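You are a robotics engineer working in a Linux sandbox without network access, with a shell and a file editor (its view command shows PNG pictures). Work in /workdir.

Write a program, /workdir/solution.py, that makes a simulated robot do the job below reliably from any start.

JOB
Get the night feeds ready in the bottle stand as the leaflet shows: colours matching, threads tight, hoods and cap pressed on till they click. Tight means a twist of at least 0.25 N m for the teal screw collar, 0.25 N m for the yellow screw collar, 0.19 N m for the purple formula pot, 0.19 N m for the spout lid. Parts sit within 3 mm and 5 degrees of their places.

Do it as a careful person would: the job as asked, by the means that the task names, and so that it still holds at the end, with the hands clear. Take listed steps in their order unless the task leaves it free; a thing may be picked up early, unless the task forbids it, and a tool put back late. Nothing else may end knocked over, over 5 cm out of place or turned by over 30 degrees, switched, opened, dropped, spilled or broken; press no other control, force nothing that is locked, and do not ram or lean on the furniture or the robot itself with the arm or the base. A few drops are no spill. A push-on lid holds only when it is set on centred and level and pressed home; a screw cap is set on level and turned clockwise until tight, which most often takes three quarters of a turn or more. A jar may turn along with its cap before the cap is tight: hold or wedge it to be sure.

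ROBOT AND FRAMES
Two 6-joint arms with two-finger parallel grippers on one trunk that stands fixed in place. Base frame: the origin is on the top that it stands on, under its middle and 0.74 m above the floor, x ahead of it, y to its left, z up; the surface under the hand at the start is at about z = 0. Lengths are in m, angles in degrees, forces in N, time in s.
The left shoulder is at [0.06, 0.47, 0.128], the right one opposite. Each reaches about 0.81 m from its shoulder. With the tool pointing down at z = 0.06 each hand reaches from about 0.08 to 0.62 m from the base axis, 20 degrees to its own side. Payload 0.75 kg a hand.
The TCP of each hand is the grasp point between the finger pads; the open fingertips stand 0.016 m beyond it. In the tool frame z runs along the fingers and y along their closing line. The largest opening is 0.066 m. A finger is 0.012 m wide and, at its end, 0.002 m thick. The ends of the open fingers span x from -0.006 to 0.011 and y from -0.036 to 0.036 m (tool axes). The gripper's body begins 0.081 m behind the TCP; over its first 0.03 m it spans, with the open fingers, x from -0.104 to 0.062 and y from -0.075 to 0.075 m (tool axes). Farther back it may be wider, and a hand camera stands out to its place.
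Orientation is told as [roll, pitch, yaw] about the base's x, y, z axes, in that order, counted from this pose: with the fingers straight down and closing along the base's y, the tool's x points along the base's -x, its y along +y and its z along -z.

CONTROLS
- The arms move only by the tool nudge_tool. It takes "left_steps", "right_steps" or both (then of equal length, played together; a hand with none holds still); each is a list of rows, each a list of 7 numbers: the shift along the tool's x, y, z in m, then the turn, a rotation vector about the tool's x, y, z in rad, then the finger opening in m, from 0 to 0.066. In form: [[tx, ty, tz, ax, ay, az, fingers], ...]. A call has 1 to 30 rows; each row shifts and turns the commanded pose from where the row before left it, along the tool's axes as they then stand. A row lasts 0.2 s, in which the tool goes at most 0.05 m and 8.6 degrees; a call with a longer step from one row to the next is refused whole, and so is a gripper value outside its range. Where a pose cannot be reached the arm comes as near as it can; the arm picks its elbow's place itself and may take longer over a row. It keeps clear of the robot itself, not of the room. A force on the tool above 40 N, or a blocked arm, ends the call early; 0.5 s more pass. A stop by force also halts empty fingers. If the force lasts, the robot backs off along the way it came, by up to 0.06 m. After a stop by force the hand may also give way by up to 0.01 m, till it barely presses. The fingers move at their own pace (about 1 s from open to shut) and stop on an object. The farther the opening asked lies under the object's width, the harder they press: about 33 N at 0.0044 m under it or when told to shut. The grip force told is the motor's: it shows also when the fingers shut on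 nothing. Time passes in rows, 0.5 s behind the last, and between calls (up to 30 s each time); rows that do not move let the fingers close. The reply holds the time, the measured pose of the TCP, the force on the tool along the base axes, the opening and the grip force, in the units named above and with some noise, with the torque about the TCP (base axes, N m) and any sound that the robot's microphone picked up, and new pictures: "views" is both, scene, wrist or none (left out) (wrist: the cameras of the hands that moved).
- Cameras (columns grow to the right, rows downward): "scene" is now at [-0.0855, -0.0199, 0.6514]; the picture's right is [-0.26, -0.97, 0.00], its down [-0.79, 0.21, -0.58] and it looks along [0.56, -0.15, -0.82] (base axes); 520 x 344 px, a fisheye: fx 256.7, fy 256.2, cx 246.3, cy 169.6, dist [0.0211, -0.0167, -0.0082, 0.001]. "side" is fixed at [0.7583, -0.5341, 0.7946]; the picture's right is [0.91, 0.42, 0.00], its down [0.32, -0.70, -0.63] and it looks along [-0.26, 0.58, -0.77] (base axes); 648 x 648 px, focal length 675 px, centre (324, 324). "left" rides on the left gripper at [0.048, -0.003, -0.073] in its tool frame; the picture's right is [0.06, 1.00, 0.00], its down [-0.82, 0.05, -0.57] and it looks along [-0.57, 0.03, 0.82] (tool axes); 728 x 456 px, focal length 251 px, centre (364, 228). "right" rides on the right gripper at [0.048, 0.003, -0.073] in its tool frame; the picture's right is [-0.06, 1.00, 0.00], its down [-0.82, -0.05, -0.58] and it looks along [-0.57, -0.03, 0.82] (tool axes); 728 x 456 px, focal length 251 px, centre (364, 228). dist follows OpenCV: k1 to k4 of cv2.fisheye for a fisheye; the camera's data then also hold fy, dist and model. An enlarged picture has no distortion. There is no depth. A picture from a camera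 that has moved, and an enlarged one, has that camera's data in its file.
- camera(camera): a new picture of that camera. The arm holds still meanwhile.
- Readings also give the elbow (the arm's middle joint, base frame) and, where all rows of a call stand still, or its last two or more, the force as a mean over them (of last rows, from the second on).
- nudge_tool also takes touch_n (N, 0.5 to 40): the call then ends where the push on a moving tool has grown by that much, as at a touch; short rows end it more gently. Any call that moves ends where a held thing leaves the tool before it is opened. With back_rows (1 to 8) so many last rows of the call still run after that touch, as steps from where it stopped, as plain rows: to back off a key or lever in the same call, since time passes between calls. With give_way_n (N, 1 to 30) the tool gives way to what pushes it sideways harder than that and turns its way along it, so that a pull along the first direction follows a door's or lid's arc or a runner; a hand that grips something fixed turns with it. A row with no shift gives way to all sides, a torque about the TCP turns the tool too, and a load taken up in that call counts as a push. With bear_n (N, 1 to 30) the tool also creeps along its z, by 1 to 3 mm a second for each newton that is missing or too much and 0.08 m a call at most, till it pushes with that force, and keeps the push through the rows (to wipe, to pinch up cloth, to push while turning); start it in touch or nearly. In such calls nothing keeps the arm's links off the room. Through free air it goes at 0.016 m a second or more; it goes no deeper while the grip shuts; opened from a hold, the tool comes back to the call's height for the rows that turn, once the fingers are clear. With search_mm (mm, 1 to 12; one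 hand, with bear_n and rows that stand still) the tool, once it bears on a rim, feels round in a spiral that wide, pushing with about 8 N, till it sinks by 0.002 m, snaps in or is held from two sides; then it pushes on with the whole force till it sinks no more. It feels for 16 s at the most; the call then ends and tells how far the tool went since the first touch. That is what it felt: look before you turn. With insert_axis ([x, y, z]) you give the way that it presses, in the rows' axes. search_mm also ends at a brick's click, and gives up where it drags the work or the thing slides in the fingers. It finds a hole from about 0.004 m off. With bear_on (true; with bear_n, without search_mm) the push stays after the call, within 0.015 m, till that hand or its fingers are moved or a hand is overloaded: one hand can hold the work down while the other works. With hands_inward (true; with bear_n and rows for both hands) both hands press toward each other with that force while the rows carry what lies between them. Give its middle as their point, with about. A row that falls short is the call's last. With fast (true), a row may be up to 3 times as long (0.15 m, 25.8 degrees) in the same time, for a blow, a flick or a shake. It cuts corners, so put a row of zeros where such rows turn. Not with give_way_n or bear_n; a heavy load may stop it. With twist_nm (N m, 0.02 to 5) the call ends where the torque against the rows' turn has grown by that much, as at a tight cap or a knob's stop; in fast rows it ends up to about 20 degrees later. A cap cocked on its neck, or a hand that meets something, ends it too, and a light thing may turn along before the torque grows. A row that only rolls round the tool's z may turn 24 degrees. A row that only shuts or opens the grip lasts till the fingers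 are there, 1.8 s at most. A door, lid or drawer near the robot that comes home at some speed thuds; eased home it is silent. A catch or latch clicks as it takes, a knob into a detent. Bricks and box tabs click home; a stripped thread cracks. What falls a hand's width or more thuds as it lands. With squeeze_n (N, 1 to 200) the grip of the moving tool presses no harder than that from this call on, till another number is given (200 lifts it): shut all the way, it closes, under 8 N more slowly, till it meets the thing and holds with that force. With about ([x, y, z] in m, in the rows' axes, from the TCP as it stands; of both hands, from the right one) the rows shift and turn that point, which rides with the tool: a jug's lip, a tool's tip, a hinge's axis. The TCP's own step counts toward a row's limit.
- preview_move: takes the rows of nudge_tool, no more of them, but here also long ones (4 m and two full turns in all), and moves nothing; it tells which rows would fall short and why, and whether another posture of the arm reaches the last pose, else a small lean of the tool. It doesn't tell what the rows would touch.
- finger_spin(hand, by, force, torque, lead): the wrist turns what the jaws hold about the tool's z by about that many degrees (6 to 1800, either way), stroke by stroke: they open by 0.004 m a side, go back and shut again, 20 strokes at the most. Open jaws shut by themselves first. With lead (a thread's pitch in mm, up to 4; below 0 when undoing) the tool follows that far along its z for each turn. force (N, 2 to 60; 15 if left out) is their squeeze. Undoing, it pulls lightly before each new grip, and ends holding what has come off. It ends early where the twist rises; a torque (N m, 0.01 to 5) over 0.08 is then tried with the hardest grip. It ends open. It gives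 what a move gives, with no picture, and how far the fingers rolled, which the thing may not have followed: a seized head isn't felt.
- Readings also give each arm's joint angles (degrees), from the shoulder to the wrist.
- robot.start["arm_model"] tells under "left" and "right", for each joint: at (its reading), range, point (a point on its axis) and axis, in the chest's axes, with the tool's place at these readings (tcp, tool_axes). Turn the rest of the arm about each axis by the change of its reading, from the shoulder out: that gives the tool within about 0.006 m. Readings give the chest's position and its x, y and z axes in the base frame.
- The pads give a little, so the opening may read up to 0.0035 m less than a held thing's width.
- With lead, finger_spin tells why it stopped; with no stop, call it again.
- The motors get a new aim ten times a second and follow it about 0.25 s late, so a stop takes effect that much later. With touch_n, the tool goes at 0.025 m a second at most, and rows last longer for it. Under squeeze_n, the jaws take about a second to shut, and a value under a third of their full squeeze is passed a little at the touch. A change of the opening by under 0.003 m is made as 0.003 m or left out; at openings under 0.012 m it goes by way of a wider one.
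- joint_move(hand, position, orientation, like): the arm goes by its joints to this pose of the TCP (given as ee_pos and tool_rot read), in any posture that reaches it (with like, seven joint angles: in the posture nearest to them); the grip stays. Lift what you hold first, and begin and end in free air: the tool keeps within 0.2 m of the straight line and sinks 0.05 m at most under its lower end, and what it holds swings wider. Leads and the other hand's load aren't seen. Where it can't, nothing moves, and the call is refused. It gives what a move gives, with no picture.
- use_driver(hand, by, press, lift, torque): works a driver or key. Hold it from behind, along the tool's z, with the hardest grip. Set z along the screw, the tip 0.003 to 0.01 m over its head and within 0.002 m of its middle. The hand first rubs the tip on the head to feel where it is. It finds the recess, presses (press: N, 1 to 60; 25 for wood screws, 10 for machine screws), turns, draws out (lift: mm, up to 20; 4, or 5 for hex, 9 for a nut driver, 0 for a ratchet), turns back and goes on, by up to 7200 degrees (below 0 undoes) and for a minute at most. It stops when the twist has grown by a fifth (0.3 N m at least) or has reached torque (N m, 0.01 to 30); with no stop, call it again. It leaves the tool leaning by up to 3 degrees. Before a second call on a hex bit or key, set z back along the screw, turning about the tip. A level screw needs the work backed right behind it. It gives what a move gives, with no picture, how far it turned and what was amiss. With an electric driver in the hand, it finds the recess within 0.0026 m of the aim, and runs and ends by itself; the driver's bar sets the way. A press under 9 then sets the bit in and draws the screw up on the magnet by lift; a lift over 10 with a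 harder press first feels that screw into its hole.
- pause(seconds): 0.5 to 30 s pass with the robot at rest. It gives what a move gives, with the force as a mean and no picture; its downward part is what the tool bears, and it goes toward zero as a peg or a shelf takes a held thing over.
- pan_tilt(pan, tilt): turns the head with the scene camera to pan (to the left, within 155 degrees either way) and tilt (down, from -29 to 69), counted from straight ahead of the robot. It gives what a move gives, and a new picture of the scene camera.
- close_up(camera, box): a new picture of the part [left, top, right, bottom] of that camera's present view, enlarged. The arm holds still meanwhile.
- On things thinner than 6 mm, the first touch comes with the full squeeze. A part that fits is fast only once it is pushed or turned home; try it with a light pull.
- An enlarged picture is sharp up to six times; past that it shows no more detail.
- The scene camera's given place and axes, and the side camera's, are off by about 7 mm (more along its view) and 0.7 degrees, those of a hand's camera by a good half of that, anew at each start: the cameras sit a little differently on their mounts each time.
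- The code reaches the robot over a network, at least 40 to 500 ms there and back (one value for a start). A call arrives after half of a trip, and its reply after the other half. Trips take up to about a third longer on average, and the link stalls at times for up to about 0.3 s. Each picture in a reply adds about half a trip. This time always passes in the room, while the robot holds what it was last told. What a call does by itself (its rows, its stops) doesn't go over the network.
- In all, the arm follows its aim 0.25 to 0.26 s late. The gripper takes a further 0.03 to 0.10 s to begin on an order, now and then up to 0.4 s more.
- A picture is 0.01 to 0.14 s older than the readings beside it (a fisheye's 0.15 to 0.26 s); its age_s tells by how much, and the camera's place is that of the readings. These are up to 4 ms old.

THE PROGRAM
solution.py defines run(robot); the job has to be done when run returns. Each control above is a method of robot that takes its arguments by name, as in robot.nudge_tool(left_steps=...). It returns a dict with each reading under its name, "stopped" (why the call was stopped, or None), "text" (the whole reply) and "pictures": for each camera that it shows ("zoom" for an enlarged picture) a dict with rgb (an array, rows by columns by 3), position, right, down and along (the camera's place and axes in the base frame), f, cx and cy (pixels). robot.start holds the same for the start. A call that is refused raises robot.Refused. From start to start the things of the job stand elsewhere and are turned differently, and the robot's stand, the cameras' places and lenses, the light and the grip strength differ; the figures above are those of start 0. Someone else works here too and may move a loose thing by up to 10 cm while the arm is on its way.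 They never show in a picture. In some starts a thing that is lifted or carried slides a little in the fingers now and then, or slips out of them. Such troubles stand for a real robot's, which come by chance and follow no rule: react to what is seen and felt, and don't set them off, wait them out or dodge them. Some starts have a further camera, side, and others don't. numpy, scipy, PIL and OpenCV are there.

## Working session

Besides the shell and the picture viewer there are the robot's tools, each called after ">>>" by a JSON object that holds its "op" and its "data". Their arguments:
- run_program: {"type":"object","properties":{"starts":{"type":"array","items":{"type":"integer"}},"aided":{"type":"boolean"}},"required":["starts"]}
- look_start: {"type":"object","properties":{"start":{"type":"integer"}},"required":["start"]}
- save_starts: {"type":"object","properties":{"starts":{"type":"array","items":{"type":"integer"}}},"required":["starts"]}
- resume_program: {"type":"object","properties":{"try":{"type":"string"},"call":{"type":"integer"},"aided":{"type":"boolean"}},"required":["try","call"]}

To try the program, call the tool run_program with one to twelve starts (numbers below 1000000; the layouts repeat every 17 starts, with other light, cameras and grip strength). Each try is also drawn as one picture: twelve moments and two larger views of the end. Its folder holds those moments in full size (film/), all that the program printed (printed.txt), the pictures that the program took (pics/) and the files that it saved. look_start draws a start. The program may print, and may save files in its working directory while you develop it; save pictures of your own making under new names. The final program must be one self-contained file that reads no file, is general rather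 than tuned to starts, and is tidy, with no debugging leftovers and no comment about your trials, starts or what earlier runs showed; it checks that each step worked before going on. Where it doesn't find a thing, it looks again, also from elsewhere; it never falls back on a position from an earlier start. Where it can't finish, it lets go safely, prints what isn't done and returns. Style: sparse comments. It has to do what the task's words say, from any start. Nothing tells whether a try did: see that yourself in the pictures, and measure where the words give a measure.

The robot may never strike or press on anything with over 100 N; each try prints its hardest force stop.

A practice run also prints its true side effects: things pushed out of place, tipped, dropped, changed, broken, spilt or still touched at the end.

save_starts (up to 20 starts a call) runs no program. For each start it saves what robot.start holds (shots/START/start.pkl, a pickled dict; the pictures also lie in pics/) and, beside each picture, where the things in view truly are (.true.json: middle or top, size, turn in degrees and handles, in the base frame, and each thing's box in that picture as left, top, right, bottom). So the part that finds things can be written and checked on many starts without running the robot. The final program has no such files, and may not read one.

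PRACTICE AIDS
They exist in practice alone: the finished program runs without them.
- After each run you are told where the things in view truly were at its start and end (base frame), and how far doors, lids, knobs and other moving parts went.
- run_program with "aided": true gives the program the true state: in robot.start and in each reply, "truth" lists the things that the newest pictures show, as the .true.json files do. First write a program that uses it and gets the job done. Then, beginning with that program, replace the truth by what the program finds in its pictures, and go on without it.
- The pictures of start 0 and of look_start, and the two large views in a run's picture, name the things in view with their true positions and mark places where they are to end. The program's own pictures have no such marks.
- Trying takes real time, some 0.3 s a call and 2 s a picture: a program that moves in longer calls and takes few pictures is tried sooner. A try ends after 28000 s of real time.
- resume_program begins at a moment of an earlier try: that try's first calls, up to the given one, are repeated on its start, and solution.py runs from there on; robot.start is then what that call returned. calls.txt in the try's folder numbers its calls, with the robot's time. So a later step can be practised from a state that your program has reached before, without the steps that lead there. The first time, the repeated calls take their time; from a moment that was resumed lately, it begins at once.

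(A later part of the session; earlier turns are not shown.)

```bash
cd /workdir; cat > dev/overview.py <<'E'
import json,glob,pickle,numpy as np
from PIL import Image
for s in range(8,17):
    th={}
    for c in ['scene','side','left','right']:
        try: d=json.load(open(f'shots/{s}/pics/000_{c}.true.json'))
        except: continue
        for t in d['things']:
            th[(t['name'],tuple(t.get('centre',[0])))]=t
    st=pickle.load(open(f'shots/{s}/start.pkl','rb'))
    print('START',s,list(st['pictures']),st['left_ee_pos'],st['right_ee_pos'],st['head pan, tilt'])
    for k,t in sorted(th.items()):
        if 'size' not in t: print('  ',t); continue
        if t['name'] in('spout cap','yellow bottle hood','teal screw collar','spout lid','purple formula pot'): continue
        print('  ',t['name'].ljust(22),t['centre'],t['yaw'],t['tilt'],{a:b for a,b in t.items() if a not in('name','centre','size','yaw','tilt','foot_top_z','box')} or '')
ims=[Image.open(f'shots/{s}/pics/000_side.png').resize((486,486)) for s in range(17)]
for k in range(2):
    W=Image.new('RGB',(486*3,486*3))
    for i,im in enumerate(ims[k*9:k*9+9]): W.paste(im,(i%3*486,i//3*486))
    W.save(f'dev/side{k}.png')
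E
python3 dev/overview.py
```

```text
START 8 ['scene', 'right', 'left', 'side'] [0.3504, 0.2278, 0.2147] [0.356, -0.6793, 0.2048] [-15.1, 45.8]
   bottle stand           [0.516, 0.048, 0.018] 89.0 0 
   {'name': 'green toddler t-shirt', 'centre': [0.501, -0.52, 0.022], 'corners': [[0.555, -0.413, 0.01], [0.41, -0.519, 0.026], [0.483, -0.627, 0.008], [0.607, -0.501, 0.013]], 'top_z': 0.061, 'own_corners': [[0.455, -0.464, 0.016], [0.487, -0.467, 0.001], [0.472, -0.523, 0.001], [0.604, -0.466, 0.001]], 'lies_open': 0.23, 'neck': [0.516, -0.554, 0.004], 'box': [419, 149, 588, 272]}
   pink formula pot       [0.567, -0.31, 0.025] 90.0 0 
   silicone teat          [0.487, -0.143, 0.024] 171.0 0 
   silicone teat          [0.505, -0.212, 0.024] -73.0 0 
   teal bottle hood       [0.45, 0.25, 0.031] 0.0 0 
   teal feeding bottle    [0.45, -0.31, 0.054] 90.0 0 
   vent tube              [0.566, -0.237, 0.017] 176.0 75 
   vent tube              [0.617, -0.086, 0.015] 11.0 72 
   yellow feeding bottle  [0.369, -0.198, 0.05] -16.0 0 
   yellow screw collar    [0.606, 0.33, 0.014] 0.0 0 
START 9 ['scene', 'right', 'left', 'side'] [0.3765, 0.1809, 0.2143] [0.3383, -0.0948, 0.2417] [-4.1, 29.7]
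   bottle stand           [0.513, 0.054, 0.018] 83.0 0 
   night feed leaflet     [0.189, 0.047, 0.133] 96.0 0 
   pink formula pot       [0.572, -0.326, 0.025] 89.0 0 
   silicone teat          [0.502, -0.159, 0.024] -158.0 0 
   silicone teat          [0.535, -0.246, 0.024] -1.0 0 
   teal bottle hood       [0.441, 0.259, 0.031] 1.0 0 
   teal feeding bottle    [0.455, -0.324, 0.054] 89.0 0 
   vent tube              [0.604, -0.146, 0.018] -92.0 75 
   vent tube              [0.613, -0.247, 0.045] -1.0 0 
   yellow feeding bottle  [0.369, -0.184, 0.05] -53.0 0 
   yellow screw collar    [0.596, 0.341, 0.014] 1.0 0 
START 10 ['scene', 'right', 'left', 'side'] [0.3185, 0.1548, 0.2777] [0.3286, -0.1258, 0.2143] [-8.0, 49.1]
   bottle stand           [0.508, 0.05, 0.018] 90.0 0 
   night feed leaflet     [0.179, 0.028, 0.133] 89.0 0 
   pink formula pot       [0.574, -0.342, 0.025] 91.0 0 
   silicone teat          [0.532, -0.183, 0.024] 1.0 0 
   silicone teat          [0.534, -0.263, 0.024] 1.0 0 
   teal bottle hood       [0.446, 0.247, 0.031] 2.0 0 
   teal feeding bottle    [0.457, -0.345, 0.054] 91.0 0 
   vent tube              [0.463, -0.16, 0.015] 171.0 79 
   vent tube              [0.595, -0.147, 0.015] 144.0 79 
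   yellow feeding bottle  [0.369, -0.212, 0.05] -11.0 0 
   yellow screw collar    [0.599, 0.331, 0.014] 2.0 0 
START 11 ['scene', 'right', 'left', 'side'] [0.2925, 0.7496, 0.236] [0.3543, -0.6822, 0.2027] [2.5, 58.4]
   bottle stand           [0.508, 0.05, 0.018] 90.0 0 
   {'name': 'green toddler t-shirt', 'centre': [0.501, -0.52, 0.022], 'corners': [[0.555, -0.413, 0.01], [0.41, -0.519, 0.026], [0.483, -0.627, 0.008], [0.607, -0.501, 0.013]], 'top_z': 0.061, 'own_corners': [[0.455, -0.464, 0.016], [0.487, -0.467, 0.001], [0.472, -0.523, 0.001], [0.604, -0.466, 0.001]], 'lies_open': 0.23, 'neck': [0.516, -0.554, 0.004], 'box': [414, 165, 581, 300]}
   pink formula pot       [0.567, -0.31, 0.025] 90.0 0 
   silicone teat          [0.528, -0.23, 0.024] 0.0 0 
   silicone teat          [0.528, -0.15, 0.024] 0.0 0 
   teal bottle hood       [0.45, 0.25, 0.031] 0.0 0 
   teal feeding bottle    [0.45, -0.31, 0.054] 90.0 0 
   vent tube              [0.599, -0.246, 0.017] 96.0 75 
   vent tube              [0.616, -0.084, 0.018] -149.0 84 
   yellow feeding bottle  [0.446, -0.17, 0.054] -82.0 0 
   yellow screw collar    [0.606, 0.33, 0.014] 0.0 0 
START 12 ['scene', 'right', 'left', 'side'] [0.3092, 0.1717, 0.2816] [0.3447, -0.0697, 0.2397] [7.6, 52.7]
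   bottle stand           [0.508, 0.05, 0.018] 90.0 0 
   night feed leaflet     [0.174, 0.093, 0.133] 85.0 0 
   pink formula pot       [0.544, -0.316, 0.025] 93.0 0 
   silicone teat          [0.501, -0.238, 0.024] 3.0 0 
   silicone teat          [0.617, -0.055, 0.02] -50.0 0 
   teal bottle hood       [0.428, 0.254, 0.031] 1.0 0 
   teal feeding bottle    [0.427, -0.321, 0.054] 93.0 0 
   vent tube              [0.523, -0.152, 0.018] -103.0 75 
   vent tube              [0.597, -0.238, 0.017] -25.0 75 
   yellow feeding bottle  [0.409, -0.07, 0.05] -146.0 0 
   yellow screw collar    [0.583, 0.336, 0.014] 1.0 0 
START 13 ['scene', 'right', 'left', 'side'] [0.375, 0.1829, 0.2144] [0.3504, -0.687, 0.2045] [-14.2, 26.8]
   bottle stand           [0.511, 0.052, 0.018] 87.0 0 
   pink formula pot       [0.57, -0.341, 0.025] 90.0 0 
   silicone mat           [0.511, 0.052, 0.002] 87.0 0 
   silicone teat          [0.531, -0.261, 0.024] 0.0 0 
   silicone teat          [0.531, -0.181, 0.024] 0.0 0 
   teal bottle hood       [0.446, 0.253, 0.031] 0.0 0 
   teal feeding bottle    [0.453, -0.341, 0.054] 90.0 0 
   vent tube              [0.462, -0.168, 0.017] 64.0 75 
   vent tube              [0.609, -0.091, 0.014] -159.0 75 
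   yellow feeding bottle  [0.444, -0.265, 0.054] -21.0 0 
   yellow screw collar    [0.602, 0.334, 0.014] 0.0 0 
START 14 ['scene', 'right', 'left', 'side'] [0.3544, 0.2218, 0.2151] [0.3427, -0.0775, 0.2132] [18.2, 40.4]
   bottle stand           [0.508, 0.05, 0.018] 90.0 0 
   night feed leaflet     [0.173, -0.039, 0.133] 88.0 0 
   pink formula pot       [0.567, -0.31, 0.025] 90.0 0 
   silicone teat          [0.512, -0.136, 0.024] 91.0 0 
   silicone teat          [0.528, -0.23, 0.024] 0.0 0 
   teal bottle hood       [0.429, 0.245, 0.031] 0.0 0 
   teal feeding bottle    [0.45, -0.31, 0.054] 90.0 0 
   vent tube              [0.448, -0.129, 0.017] -65.0 75 
   vent tube              [0.612, -0.215, 0.018] 40.0 77 
   yellow feeding bottle  [0.455, -0.239, 0.054] -84.0 0 
   yellow screw collar    [0.585, 0.326, 0.014] 0.0 0 
START 15 ['scene', 'right', 'left', 'side'] [0.3174, 0.1561, 0.2661] [0.3572, -0.6801, 0.2657] [-7.1, 26.8]
   bottle stand           [0.529, 0.058, 0.018] 90.0 0 
   night feed leaflet     [0.182, -0.045, 0.133] 96.0 0 
   pink formula pot       [0.548, -0.328, 0.025] 82.0 0 
   silicone teat          [0.469, -0.144, 0.024] -69.0 0 
   silicone teat          [0.52, -0.243, 0.024] -8.0 0 
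   teal bottle hood       [0.448, 0.256, 0.031] 3.0 0 
   teal feeding bottle    [0.432, -0.312, 0.054] 82.0 0 
   vent tube              [0.598, -0.254, 0.045] -8.0 0 
   vent tube              [0.609, -0.174, 0.045] -8.0 0 
   yellow feeding bottle  [0.443, -0.232, 0.054] 122.0 0 
   yellow screw collar    [0.6, 0.344, 0.014] 3.0 0 
START 16 ['scene', 'right', 'left', 'side'] [0.2925, 0.1999, 0.3128] [0.3496, -0.0422, 0.2126] [-0.6, 29.8]
   bottle stand           [0.509, 0.102, 0.018] 87.0 0 
   night feed leaflet     [0.186, 0.076, 0.133] 86.0 0 
   pink formula pot       [0.567, -0.26, 0.025] 90.0 0 
   silicone teat          [0.528, -0.18, 0.024] 0.0 0 
   silicone teat          [0.528, -0.1, 0.024] 0.0 0 
   teal bottle hood       [0.438, 0.303, 0.031] 4.0 0 
   teal feeding bottle    [0.45, -0.26, 0.054] 90.0 0 
   vent tube              [0.464, -0.089, 0.018] -91.0 75 
   vent tube              [0.603, -0.038, 0.018] 134.0 84 
   yellow feeding bottle  [0.37, -0.174, 0.05] 98.0 0 
   yellow screw collar    [0.588, 0.394, 0.014] 4.0 0 
```

View /workdir/dev/side0.png

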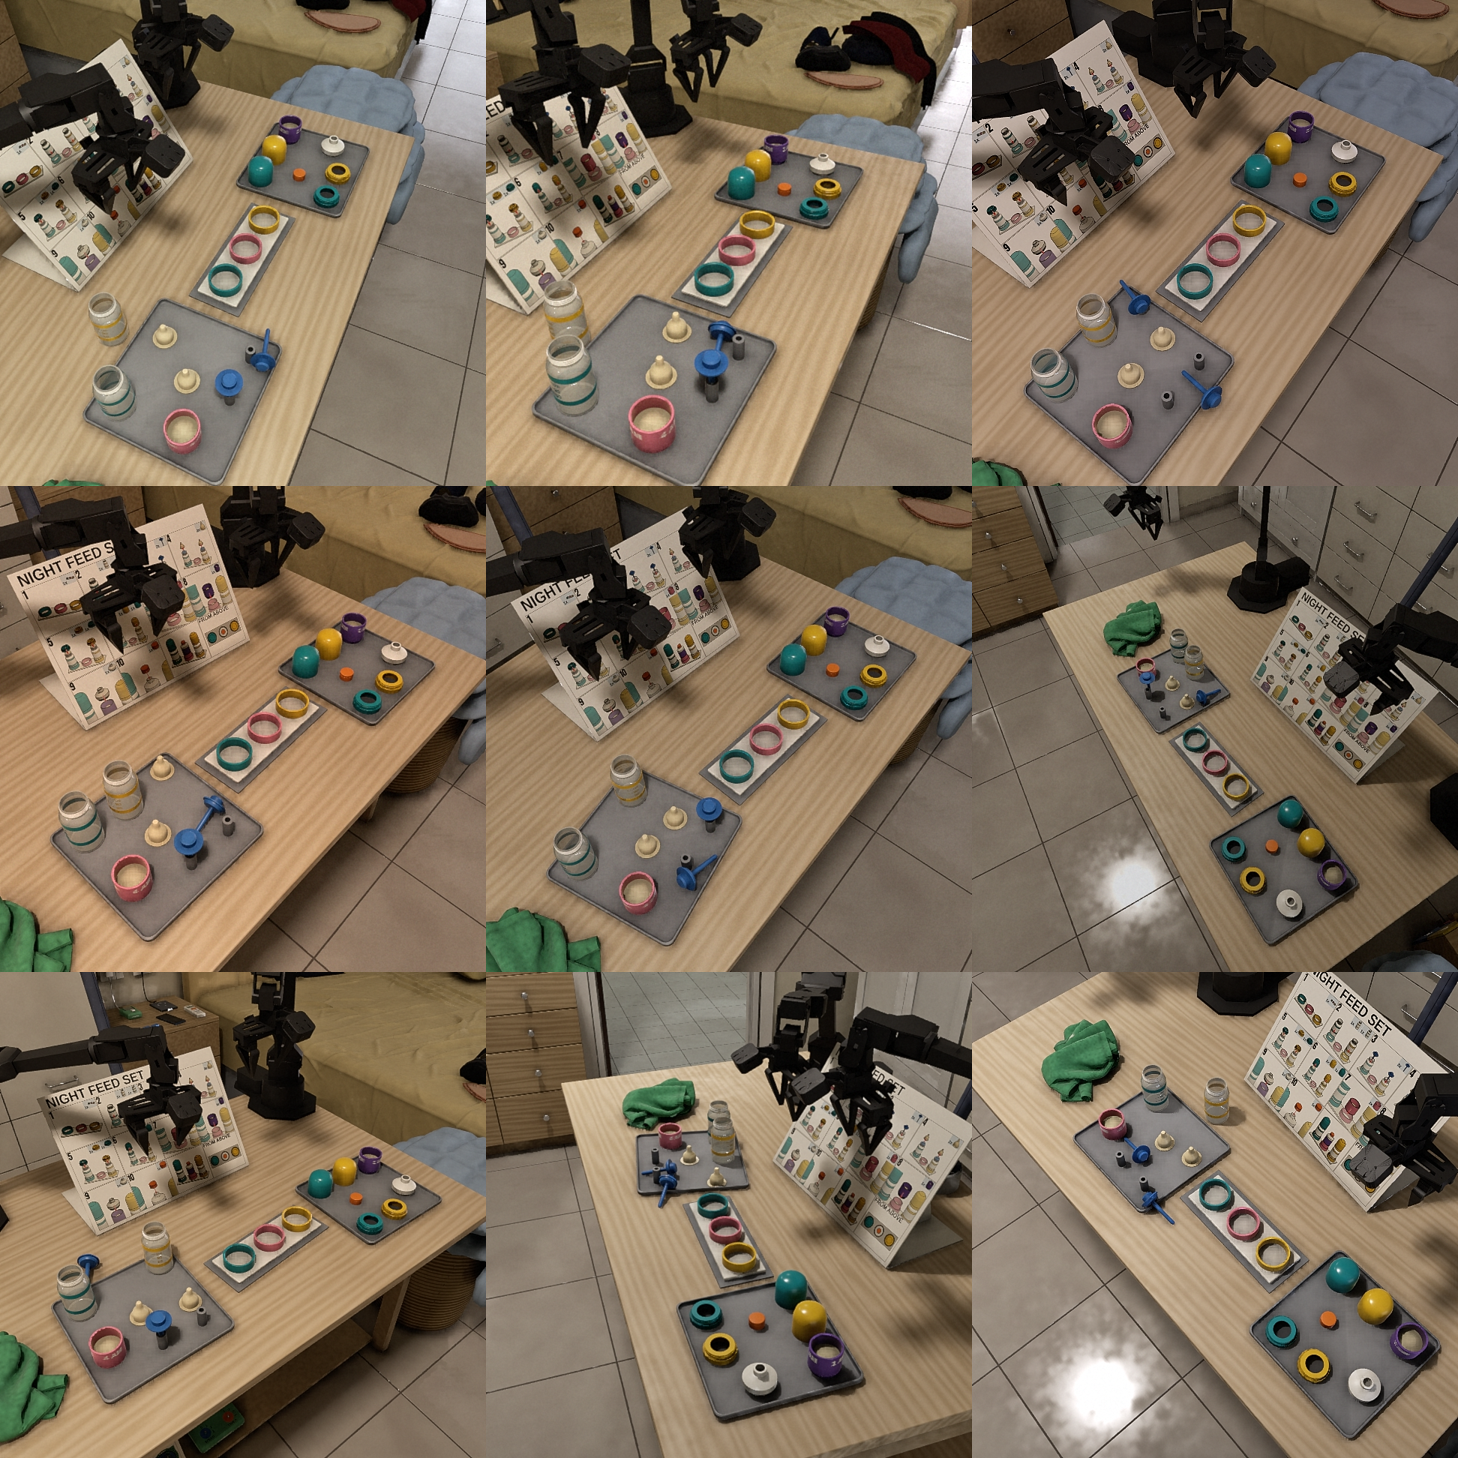

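View /workdir/dev/side1.png

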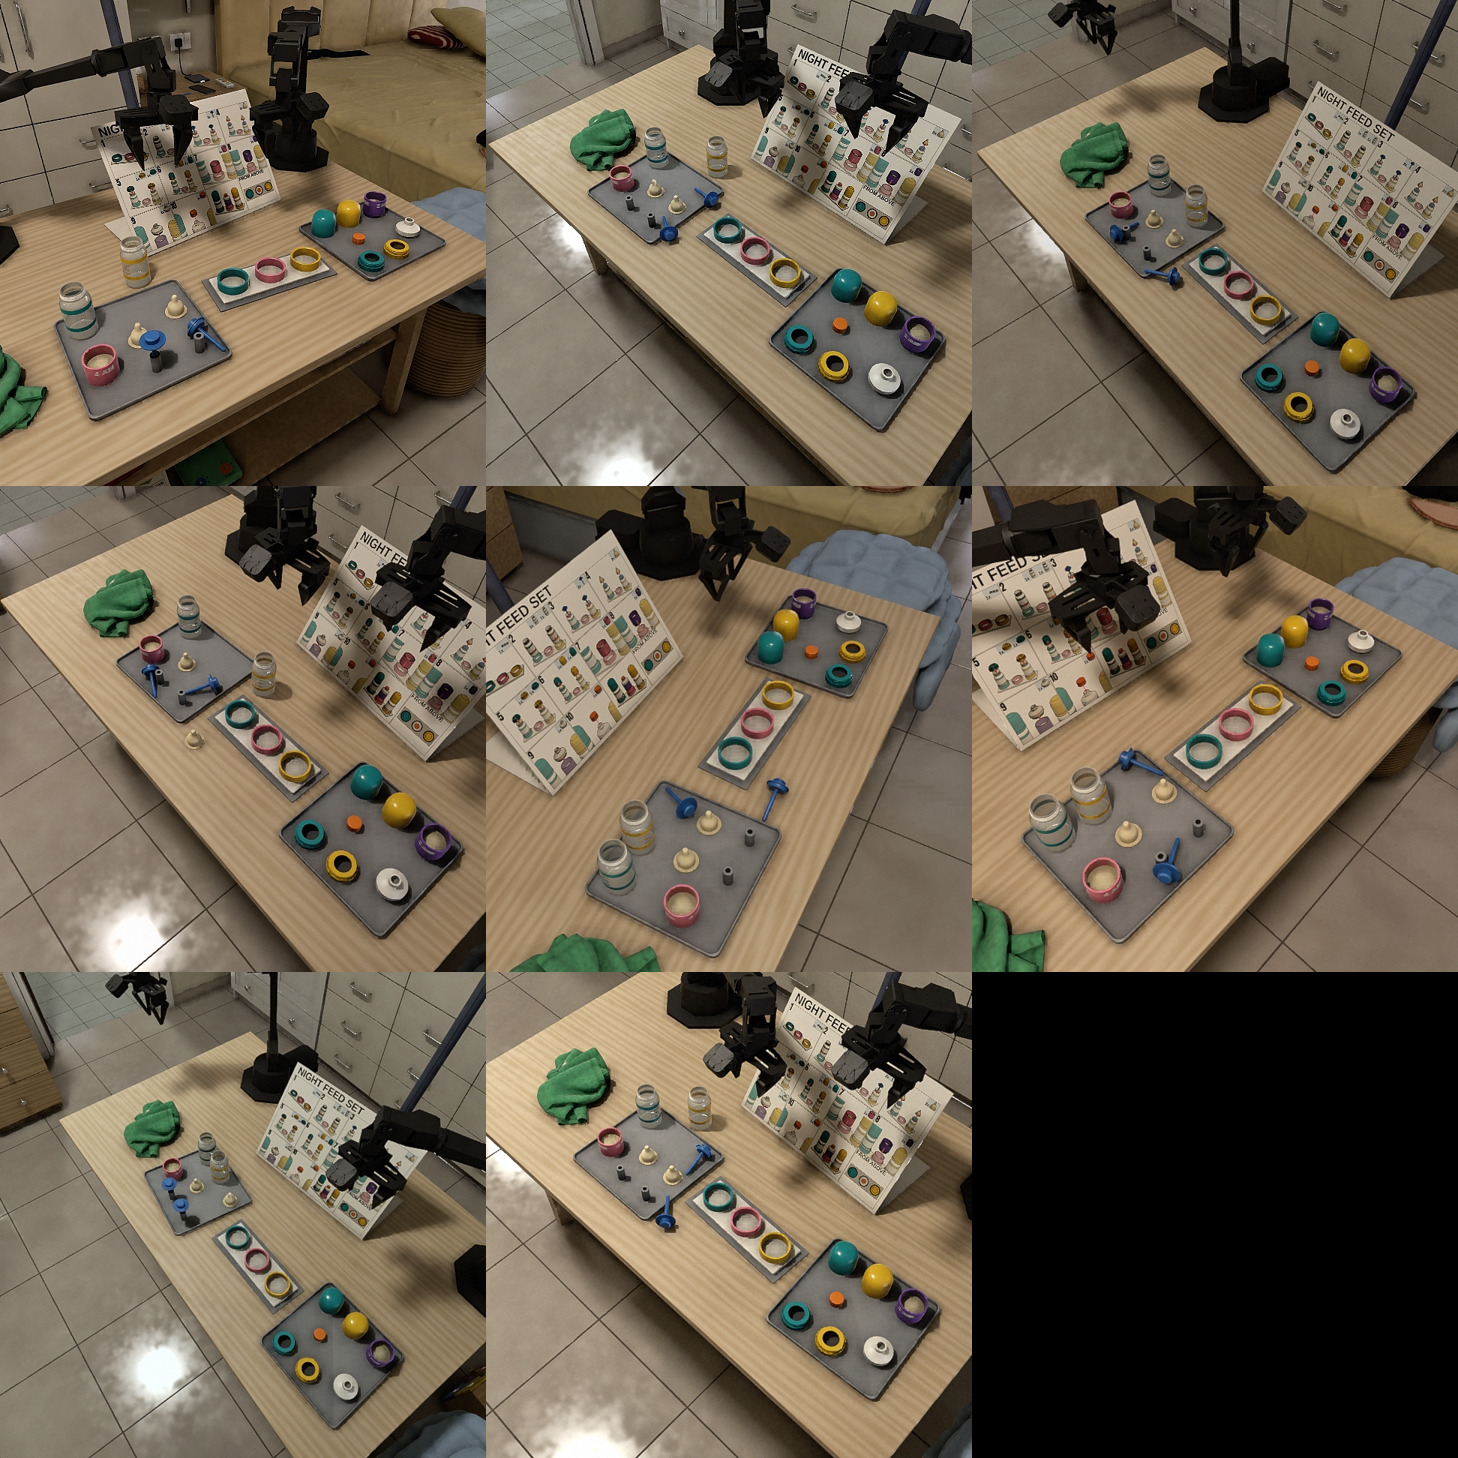

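```bash
cd /workdir; cat shots/11/pics/000_side.true.json | python3 -c "
import json,sys
for t in json.load(sys.stdin)['things']: print(t['name'],t['box'])"
cat > solution.py <<'E'
from PIL import Image
def run(robot):
    print(type(robot), [a for a in dir(robot) if not a.startswith('_')])
    boxes={'leaf':[380,90,648,358],'l1':[400,110,530,240],'l2':[500,150,648,298],'l3':[380,170,510,300],'l4':[470,220,600,350],
      'rt':[150,220,350,400],'lt':[350,400,590,640],'st':[270,320,440,490]}
    for k,b in boxes.items():
        r=robot.close_up(camera='side',box=b)
        p=r['pictures']['zoom']
        print(k,p['rgb'].shape,p['f'],p['cx'],p['cy'],r['time_s'])
        Image.fromarray(p['rgb']).save(f'z_{k}.png')
    print(r['text'])
E
```

```text
bottle stand [289, 329, 425, 448]
teal feeding bottle [234, 205, 265, 262]
vent tube [184, 296, 223, 323]
silicone teat [231, 280, 255, 305]
yellow feeding bottle [283, 246, 314, 304]
vent tube [230, 356, 277, 381]
silicone teat [258, 305, 283, 331]
pink formula pot [182, 255, 215, 292]
teal screw collar [377, 485, 416, 523]
teal bottle hood [451, 417, 490, 463]
yellow screw collar [415, 523, 456, 564]
yellow bottle hood [489, 451, 531, 499]
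purple formula pot [529, 489, 574, 537]
spout lid [477, 545, 518, 586]
spout cap [443, 481, 463, 502]
green toddler t-shirt [117, 162, 209, 251]
```

>>> {"op": "run_program", "data": {"starts": [11]}}

```text
start 11: the program crashed; ended at 0 s after 1 calls; force stops 0; side effects: none; picture: runs/003_start11/film.png
truly, at the start (base frame, m): bottle stand middle [0.508, 0.05, 0.018], turned 90.0 degrees; teal feeding bottle middle [0.45, -0.31, 0.054], turned 90.0 degrees; vent tube middle [0.599, -0.246, 0.017], turned 96.0 degrees; silicone teat middle [0.528, -0.23, 0.024], turned 0.0 degrees; yellow feeding bottle middle [0.446, -0.17, 0.054], turned -82.0 degrees; vent tube middle [0.616, -0.084, 0.018], turned -149.0 degrees; silicone teat middle [0.528, -0.15, 0.024], turned 0.0 degrees; pink formula pot middle [0.567, -0.31, 0.025], turned 90.0 degrees; teal screw collar middle [0.606, 0.25, 0.014], turned 0.0 degrees; teal bottle hood middle [0.45, 0.25, 0.031], turned 0.0 degrees; yellow screw collar middle [0.606, 0.33, 0.014], turned 0.0 degrees; yellow bottle hood middle [0.45, 0.33, 0.031], turned 0.0 degrees; purple formula pot middle [0.458, 0.41, 0.029], turned 90.0 degrees; spout lid middle [0.567, 0.41, 0.023], turned 90.0 degrees; spout cap middle [0.528, 0.29, 0.012], turned 0.0 degrees; green toddler t-shirt middle [0.501, -0.52, 0.022], its own corners (two of the hem, then the upper outer ends) [[0.455, -0.464, 0.016], [0.487, -0.467, 0.001], [0.472, -0.523, 0.001], [0.604, -0.466, 0.001]], the middle of its top edge [0.516, -0.554, 0.004], 23% lying open
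truly, at the end (base frame, m): bottle stand middle [0.508, 0.05, 0.018], turned 90.0 degrees; teal feeding bottle middle [0.45, -0.31, 0.054], turned 90.0 degrees; vent tube middle [0.599, -0.246, 0.017], turned 96.0 degrees; silicone teat middle [0.528, -0.23, 0.024], turned 0.0 degrees; yellow feeding bottle middle [0.446, -0.17, 0.054], turned -82.0 degrees; vent tube middle [0.616, -0.084, 0.018], turned -149.0 degrees; silicone teat middle [0.528, -0.15, 0.024], turned 0.0 degrees; pink formula pot middle [0.567, -0.31, 0.025], turned 90.0 degrees; teal screw collar middle [0.606, 0.25, 0.014], turned 0.0 degrees; teal bottle hood middle [0.45, 0.25, 0.031], turned 0.0 degrees; yellow screw collar middle [0.606, 0.33, 0.014], turned 0.0 degrees; yellow bottle hood middle [0.45, 0.33, 0.031], turned 0.0 degrees; purple formula pot middle [0.458, 0.41, 0.029], turned 90.0 degrees; spout lid middle [0.567, 0.41, 0.023], turned 90.0 degrees; spout cap middle [0.528, 0.29, 0.012], turned 0.0 degrees; green toddler t-shirt middle [0.501, -0.52, 0.022], its own corners (two of the hem, then the upper outer ends) [[0.455, -0.464, 0.016], [0.487, -0.467, 0.001], [0.472, -0.523, 0.001], [0.604, -0.466, 0.001]], the middle of its top edge [0.516, -0.554, 0.004], 23% lying open
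<class '__main__.Robot'> ['Refused', 'start']
Traceback (most recent call last):
  File "solution.py", line 9, in run
    print(k,p['rgb'].shape,p['f'],p['cx'],p['cy'],r['time_s'])
                                                  ~^^^^^^^^^^
KeyError: 'time_s'
```

```bash
cd /workdir; sed -i "s/,r\['time_s'\])/)/" solution.py; ls runs/003_start11 runs/003_start11/*/
```

```text
runs/003_start11:
calls.txt
film
film.png
pics
printed.txt
solution.py

runs/003_start11/film/:
00_0s.png
01_0s.png
02_0s.png
03_0s.png
04_0s.png
05_0s.png
06_0s.png
07_0s.png
08_0s.png
09_0s.png
10_0s.png
11_0s.png

runs/003_start11/pics/:
000_left.json
000_left.png
000_right.json
000_right.png
000_scene.json
000_scene.png
000_side.json
000_side.png
001_zoom.json
001_zoom.png
```

>>> {"op": "run_program", "data": {"starts": [11]}}

```text
start 11: the program ran to its end; ended at 3 s after 8 calls; force stops 0; side effects: none; picture: runs/004_start11/film.png
truly, at the start (base frame, m): bottle stand middle [0.508, 0.05, 0.018], turned 90.0 degrees; teal feeding bottle middle [0.45, -0.31, 0.054], turned 90.0 degrees; vent tube middle [0.599, -0.246, 0.017], turned 96.0 degrees; silicone teat middle [0.528, -0.23, 0.024], turned 0.0 degrees; yellow feeding bottle middle [0.446, -0.17, 0.054], turned -82.0 degrees; vent tube middle [0.616, -0.084, 0.018], turned -149.0 degrees; silicone teat middle [0.528, -0.15, 0.024], turned 0.0 degrees; pink formula pot middle [0.567, -0.31, 0.025], turned 90.0 degrees; teal screw collar middle [0.606, 0.25, 0.014], turned 0.0 degrees; teal bottle hood middle [0.45, 0.25, 0.031], turned 0.0 degrees; yellow screw collar middle [0.606, 0.33, 0.014], turned 0.0 degrees; yellow bottle hood middle [0.45, 0.33, 0.031], turned 0.0 degrees; purple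 formula pot middle [0.458, 0.41, 0.029], turned 90.0 degrees; spout lid middle [0.567, 0.41, 0.023], turned 90.0 degrees; spout cap middle [0.528, 0.29, 0.012], turned 0.0 degrees; green toddler t-shirt middle [0.501, -0.52, 0.022], its own corners (two of the hem, then the upper outer ends) [[0.455, -0.464, 0.016], [0.487, -0.467, 0.001], [0.472, -0.523, 0.001], [0.604, -0.466, 0.001]], the middle of its top edge [0.516, -0.554, 0.004], 23% lying open
truly, at the end (base frame, m): bottle stand middle [0.508, 0.05, 0.018], turned 90.0 degrees; teal feeding bottle middle [0.45, -0.31, 0.054], turned 90.0 degrees; vent tube middle [0.599, -0.246, 0.017], turned 96.0 degrees; silicone teat middle [0.528, -0.23, 0.024], turned 0.0 degrees; yellow feeding bottle middle [0.446, -0.17, 0.054], turned -82.0 degrees; vent tube middle [0.616, -0.084, 0.018], turned -149.0 degrees; silicone teat middle [0.528, -0.15, 0.024], turned 0.0 degrees; pink formula pot middle [0.567, -0.31, 0.025], turned 90.0 degrees; teal screw collar middle [0.606, 0.25, 0.014], turned 0.0 degrees; teal bottle hood middle [0.45, 0.25, 0.031], turned 0.0 degrees; yellow screw collar middle [0.606, 0.33, 0.014], turned 0.0 degrees; yellow bottle hood middle [0.45, 0.33, 0.031], turned 0.0 degrees; purple formula pot middle [0.458, 0.41, 0.029], turned 90.0 degrees; spout lid middle [0.567, 0.41, 0.023], turned 90.0 degrees; spout cap middle [0.528, 0.29, 0.012], turned 0.0 degrees; green toddler t-shirt middle [0.501, -0.52, 0.022], its own corners (two of the hem, then the upper outer ends) [[0.455, -0.464, 0.016], [0.487, -0.467, 0.001], [0.472, -0.523, 0.001], [0.604, -0.466, 0.001]], the middle of its top edge [0.516, -0.554, 0.004], 23% lying open
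<class '__main__.Robot'> ['Refused', 'start']
leaf (648, 648, 3) 1948.9 -135.4 565.8
l1 (648, 648, 3) 4017.8 -378.8 1066.7
l2 (648, 648, 3) 3529.2 -770.6 761.8
l3 (648, 648, 3) 4017.8 -279.1 767.6
l4 (648, 648, 3) 4017.8 -727.8 518.4
rt (648, 648, 3) 2611.6 563.8 369.4
lt (648, 648, 3) 2176.3 -70.2 -205.2
st (648, 648, 3) 3072.5 205.8 15.2
3.81 times; it has an f, cx and cy of its own
```

```bash
cd /workdir; ls . runs/004_start11; cat runs/004_start11/calls.txt; cat > dev/mont.py <<'E'
import sys
from PIL import Image
def mont(files,out,cols=2,size=None):
    ims=[Image.open(f).convert('RGB') if isinstance(f,str) else f for f in files]
    if size: ims=[im.resize((size,int(im.height*size/im.width)),Image.LANCZOS) for im in ims]
    w=max(i.width for i in ims);h=max(i.height for i in ims)
    W=Image.new('RGB',(w*cols,h*((len(ims)+cols-1)//cols)))
    for i,im in enumerate(ims): W.paste(im,(i%cols*w,i//cols*h))
    W.save(out)
if __name__=='__main__':
    mont(sys.argv[4:],sys.argv[1],int(sys.argv[2]),int(sys.argv[3]))
E
R=runs/004_start11/pics; ls $R; python3 dev/mont.py dev/m.png 2 0 $R/002_zoom.png $R/003_zoom.png $R/004_zoom.png $R/005_zoom.png;  python3 dev/mont.py dev/m2.png 2 0 $R/001_zoom.png $R/006_zoom.png $R/007_zoom.png $R/008_zoom.png
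```

```text
.:
dev
pics
runs
shots
solution.py
start0

runs/004_start11:
calls.txt
film
film.png
pics
printed.txt
solution.py
z_l1.png
z_l2.png
z_l3.png
z_l4.png
z_leaf.png
z_lt.png
z_rt.png
z_st.png
1 0.1 s close_up
2 0.4 s close_up
3 0.7 s close_up
4 1.1 s close_up
5 1.4 s close_up
6 1.8 s close_up
7 2.1 s close_up
8 2.5 s close_up
000_left.json
000_left.png
000_right.json
000_right.png
000_scene.json
000_scene.png
000_side.json
000_side.png
001_zoom.json
001_zoom.png
002_zoom.json
002_zoom.png
003_zoom.json
003_zoom.png
004_zoom.json
004_zoom.png
005_zoom.json
005_zoom.png
006_zoom.json
006_zoom.png
007_zoom.json
007_zoom.png
008_zoom.json
008_zoom.png
```

View /workdir/dev/m.png

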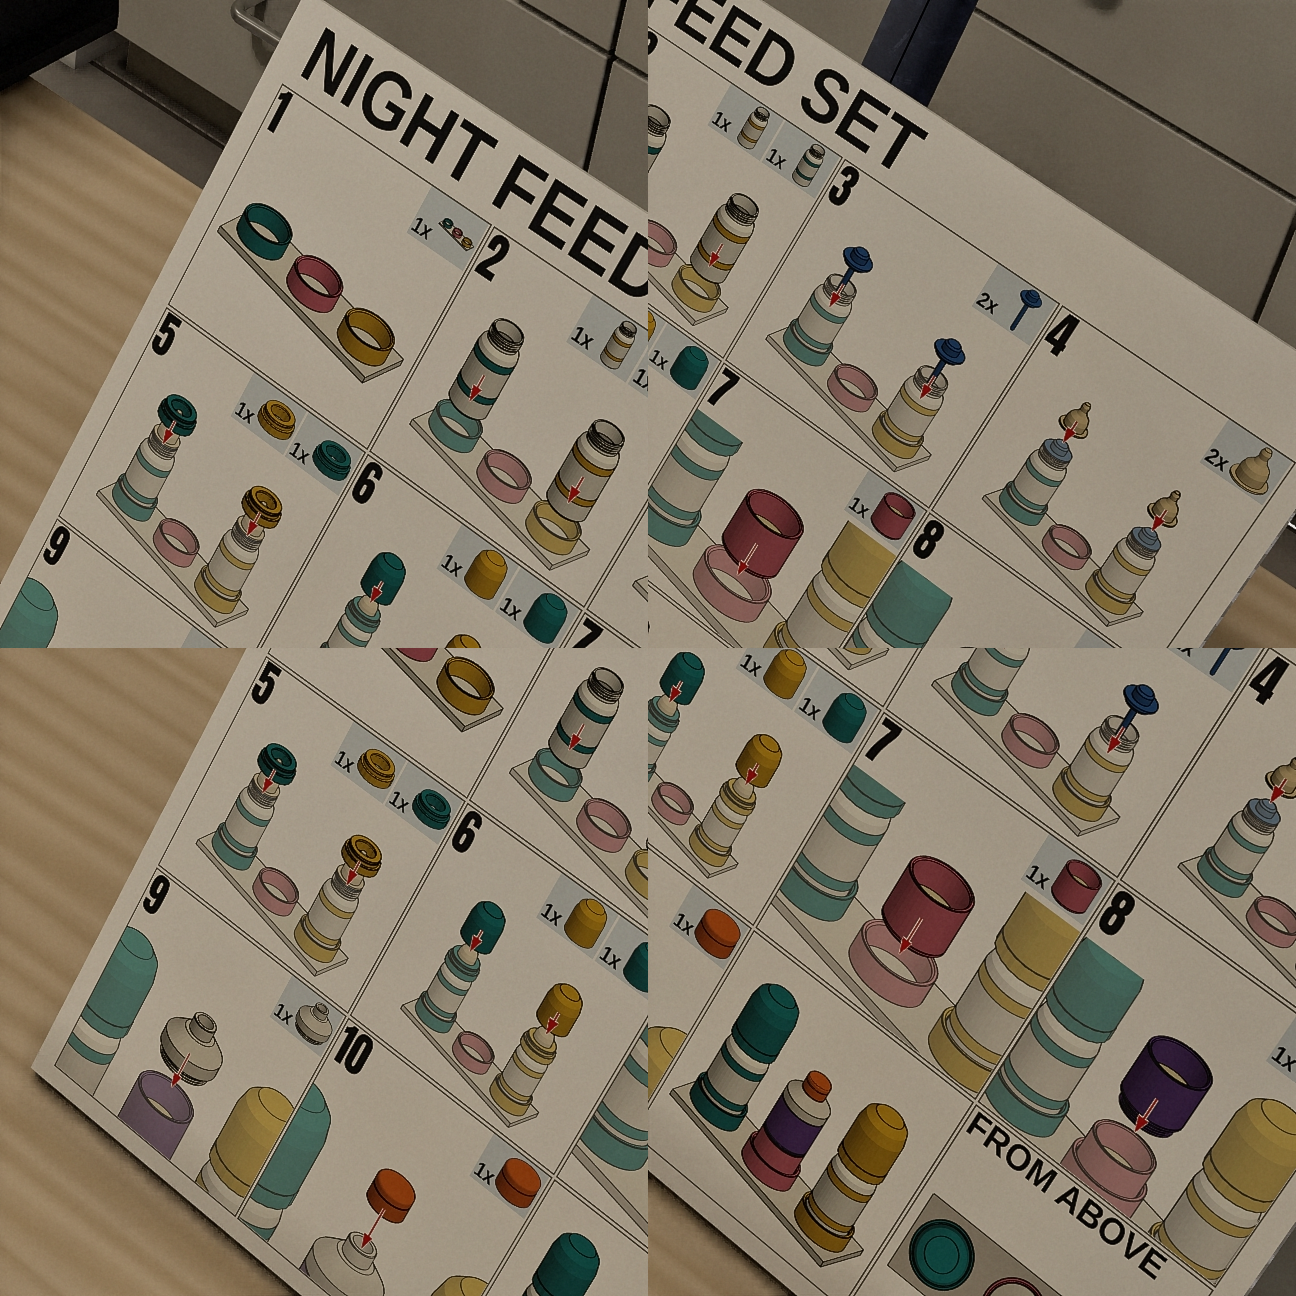

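View /workdir/dev/m2.png

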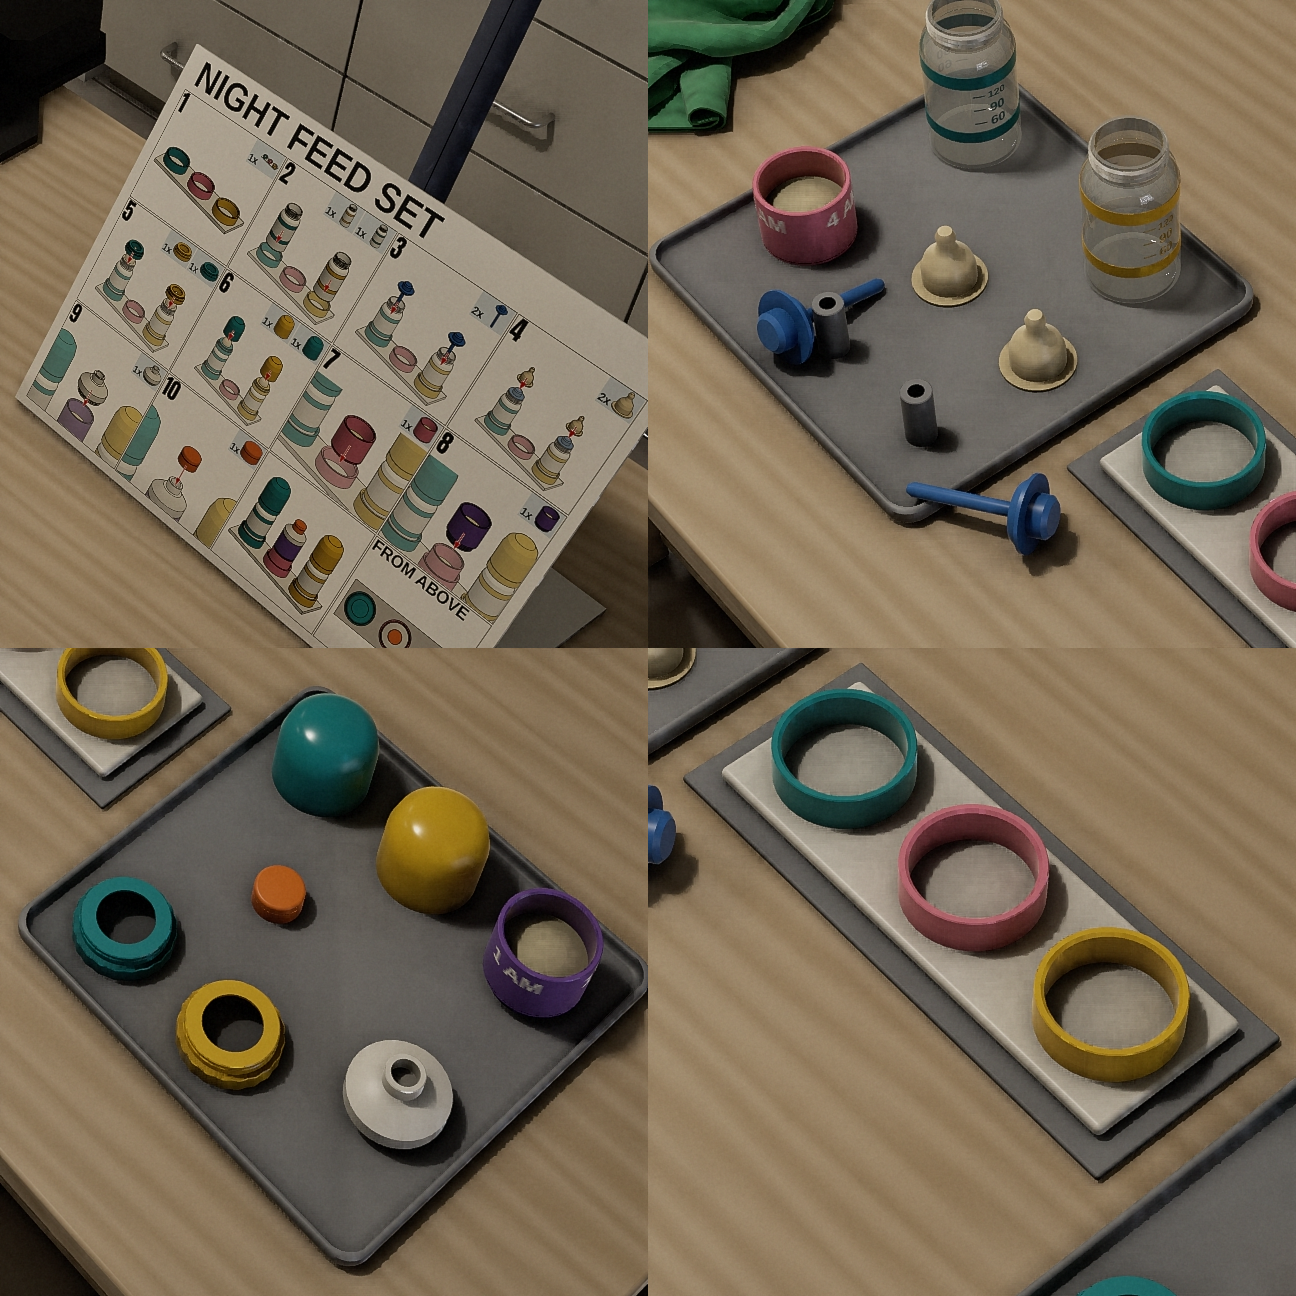

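```bash
cd /workdir
cat > dev/kin.py <<'E'
import math
import numpy as np
from scipy.spatial.transform import Rotation

R_DOWN = np.diag([-1.0, 1.0, -1.0])
UP = np.array([0.0, 0.0, 1.0])
UPPER, FORE, HAND, BEND = 0.30585, 0.30, 0.1997, math.atan2(0.05955, 0.3)
LIMITS = np.radians([[-175, 175], [-104, 70], [2, 178], [-175, 175], [-105, 126], [-175, 175]])
SHOULDER = {"left": np.array([0.06, 0.47, 0.128]), "right": np.array([0.06, -0.47, 0.128])}
MIRROR = {"left": -1.0, "right": 1.0}


def unit(v):
    v = np.asarray(v, float)
    return v / max(np.linalg.norm(v), 1e-12)


def rot(v):
    x, y, z = v
    a = math.sqrt(x * x + y * y + z * z)
    K = np.array([[0, -z, y], [z, 0, -x], [-y, x, 0]], float)
    if a < 1e-9:
        return np.eye(3) + K
    return np.eye(3) + math.sin(a) / a * K + (1 - math.cos(a)) / (a * a) * (K @ K)


def rotvec(R):
    return Rotation.from_matrix(R).as_rotvec()


def pose(R=None, p=(0, 0, 0)):
    T = np.eye(4)
    if R is not None:
        T[:3, :3] = R
    T[:3, 3] = p
    return T


def inv(T):
    return pose(T[:3, :3].T, -T[:3, :3].T @ T[:3, 3])


def from_rpy(rpy):
    return Rotation.from_euler("xyz", rpy, degrees=True).as_matrix() @ R_DOWN


def to_rpy(R):
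    return Rotation.from_matrix(R @ R_DOWN).as_euler("xyz", degrees=True)


def lean(azimuth, tilt, roll=0.0):
    """Tool axes: fingers point toward the azimuth, tilt from straight down, camera on the low side."""
    return rot((0, 0, azimuth)) @ rot((0, -tilt, 0)) @ R_DOWN @ rot((0, 0, roll))
E
cat > dev/rec.py <<'E'
import pickle, time
class Rec:
    def __init__(s, robot):
        s.r=robot; s.start=robot.start; s.Refused=robot.Refused; s.log=[]; s.n=0
        s.log.append((0,'start',{},s.strip(robot.start),0))
    def strip(s,r):
        d=dict(r); d['pictures']={c:{k:v for k,v in p.items() if k!='rgb'} for c,p in r.get('pictures',{}).items()}
        return d
    def __getattr__(s,name):
        f=getattr(s.r,name)
        def g(**kw):
            t=time.time(); s.n+=1
            try: r=f(**kw)
            except s.r.Refused as e:
                s.log.append((s.n,name,kw,{'refused':str(e)},time.time()-t)); raise
            s.log.append((s.n,name,kw,s.strip(r),time.time()-t))
            return r
        return g
    def save(s):
        pickle.dump(s.log,open('log.pkl','wb'))
E
cat > dev/e1.py <<'E'
def run(robot):
    robot=Rec(robot)
    try: main(robot)
    finally: robot.save()
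def T_of(r,h): return pose(from_rpy(r[h+'_tool_rot']),r[h+'_ee_pos'])
def jm(robot,h,p,az,tilt,roll=0):
    R=lean(math.radians(az),math.radians(tilt),math.radians(roll))
    r=robot.joint_move(hand=h,position=list(map(float,p)),orientation=list(map(float,to_rpy(R))))
    T=T_of(r,h)
    print('jm',h,p,az,tilt,'err',np.round((T[:3,3]-p)*1e3,1),np.round(np.degrees(rotvec(T[:3,:3]@R.T)),1),r[h+'_joint angles'],r[h+'_ft_force'],r['time_s'],r['stopped'])
    return r
def main(robot):
    r=jm(robot,'right',[0.40,-0.45,0.25],10,20)
    print(r['text'])
    r=jm(robot,'left',[0.40,0.45,0.25],-10,20)
    r=jm(robot,'right',[0.45,-0.10,0.20],45,20)
    r=robot.nudge_tool(right_steps=[[0,0,0,0,0,0,0.066]]*2,views='wrist')
    print(r['text'][:1500])
    for st in [[0,0,0],[0,0,0],[.001,0,0],[.001,0,0],[.001,0,0],[.001,0,0],[.001,0,0],[-.001,0,0],[-.001,0,0],[-.001,0,0],[-.001,0,0],[-.001,0,0],[0,.002,0],[0,.002,0],[0,.002,0],[0,-.002,0],[0,-.002,0],[0,-.002,0],[0,0,.002],[0,0,.002],[0,0,.002],[0,0,-.002],[0,0,-.002],[0,0,-.002],[0,0,-.002],[0,0,-.002],[0,0,.02],[0,0,-.02],[0,.02,0],[0,-.02,0],[.02,0,0],[-.02,0,0]]:
        T0=T_of(r,'right')
        r=robot.nudge_tool(right_steps=[st+[0,0,0,0.066]])
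        T=T_of(r,'right'); D=inv(T0)@T
        print(st,np.round(D[:3,3]*1e3,1),np.round(np.degrees(rotvec(D[:3,:3])),1),r['right_joint angles'],r['right_ft_force'],r['right_wrist_torque'],r['time_s'])
    r=robot.camera(camera='right')
    print(r['text'][:600],list(r))
    r=robot.close_up(camera='right',box=[250,60,480,230])
    print(r['pictures']['zoom']['rgb'].shape,r['text'][:300])
    r=robot.close_up(camera='side',box=[200,100,420,320])
    r=robot.preview_move(right_steps=[[-0.2,0,0,0,0,0,0.066]])
    print(r['text'])
    r=robot.pan_tilt(pan=0,tilt=45)
    r=robot.close_up(camera='scene',box=[150,100,350,230])
    print(r['pictures']['zoom']['rgb'].shape,r['text'][:300])
    for l in robot.log: print(l[1],round(l[4],2),end='; ')
E
cat dev/kin.py dev/rec.py dev/e1.py > solution.py
```

```text
(no output)
```

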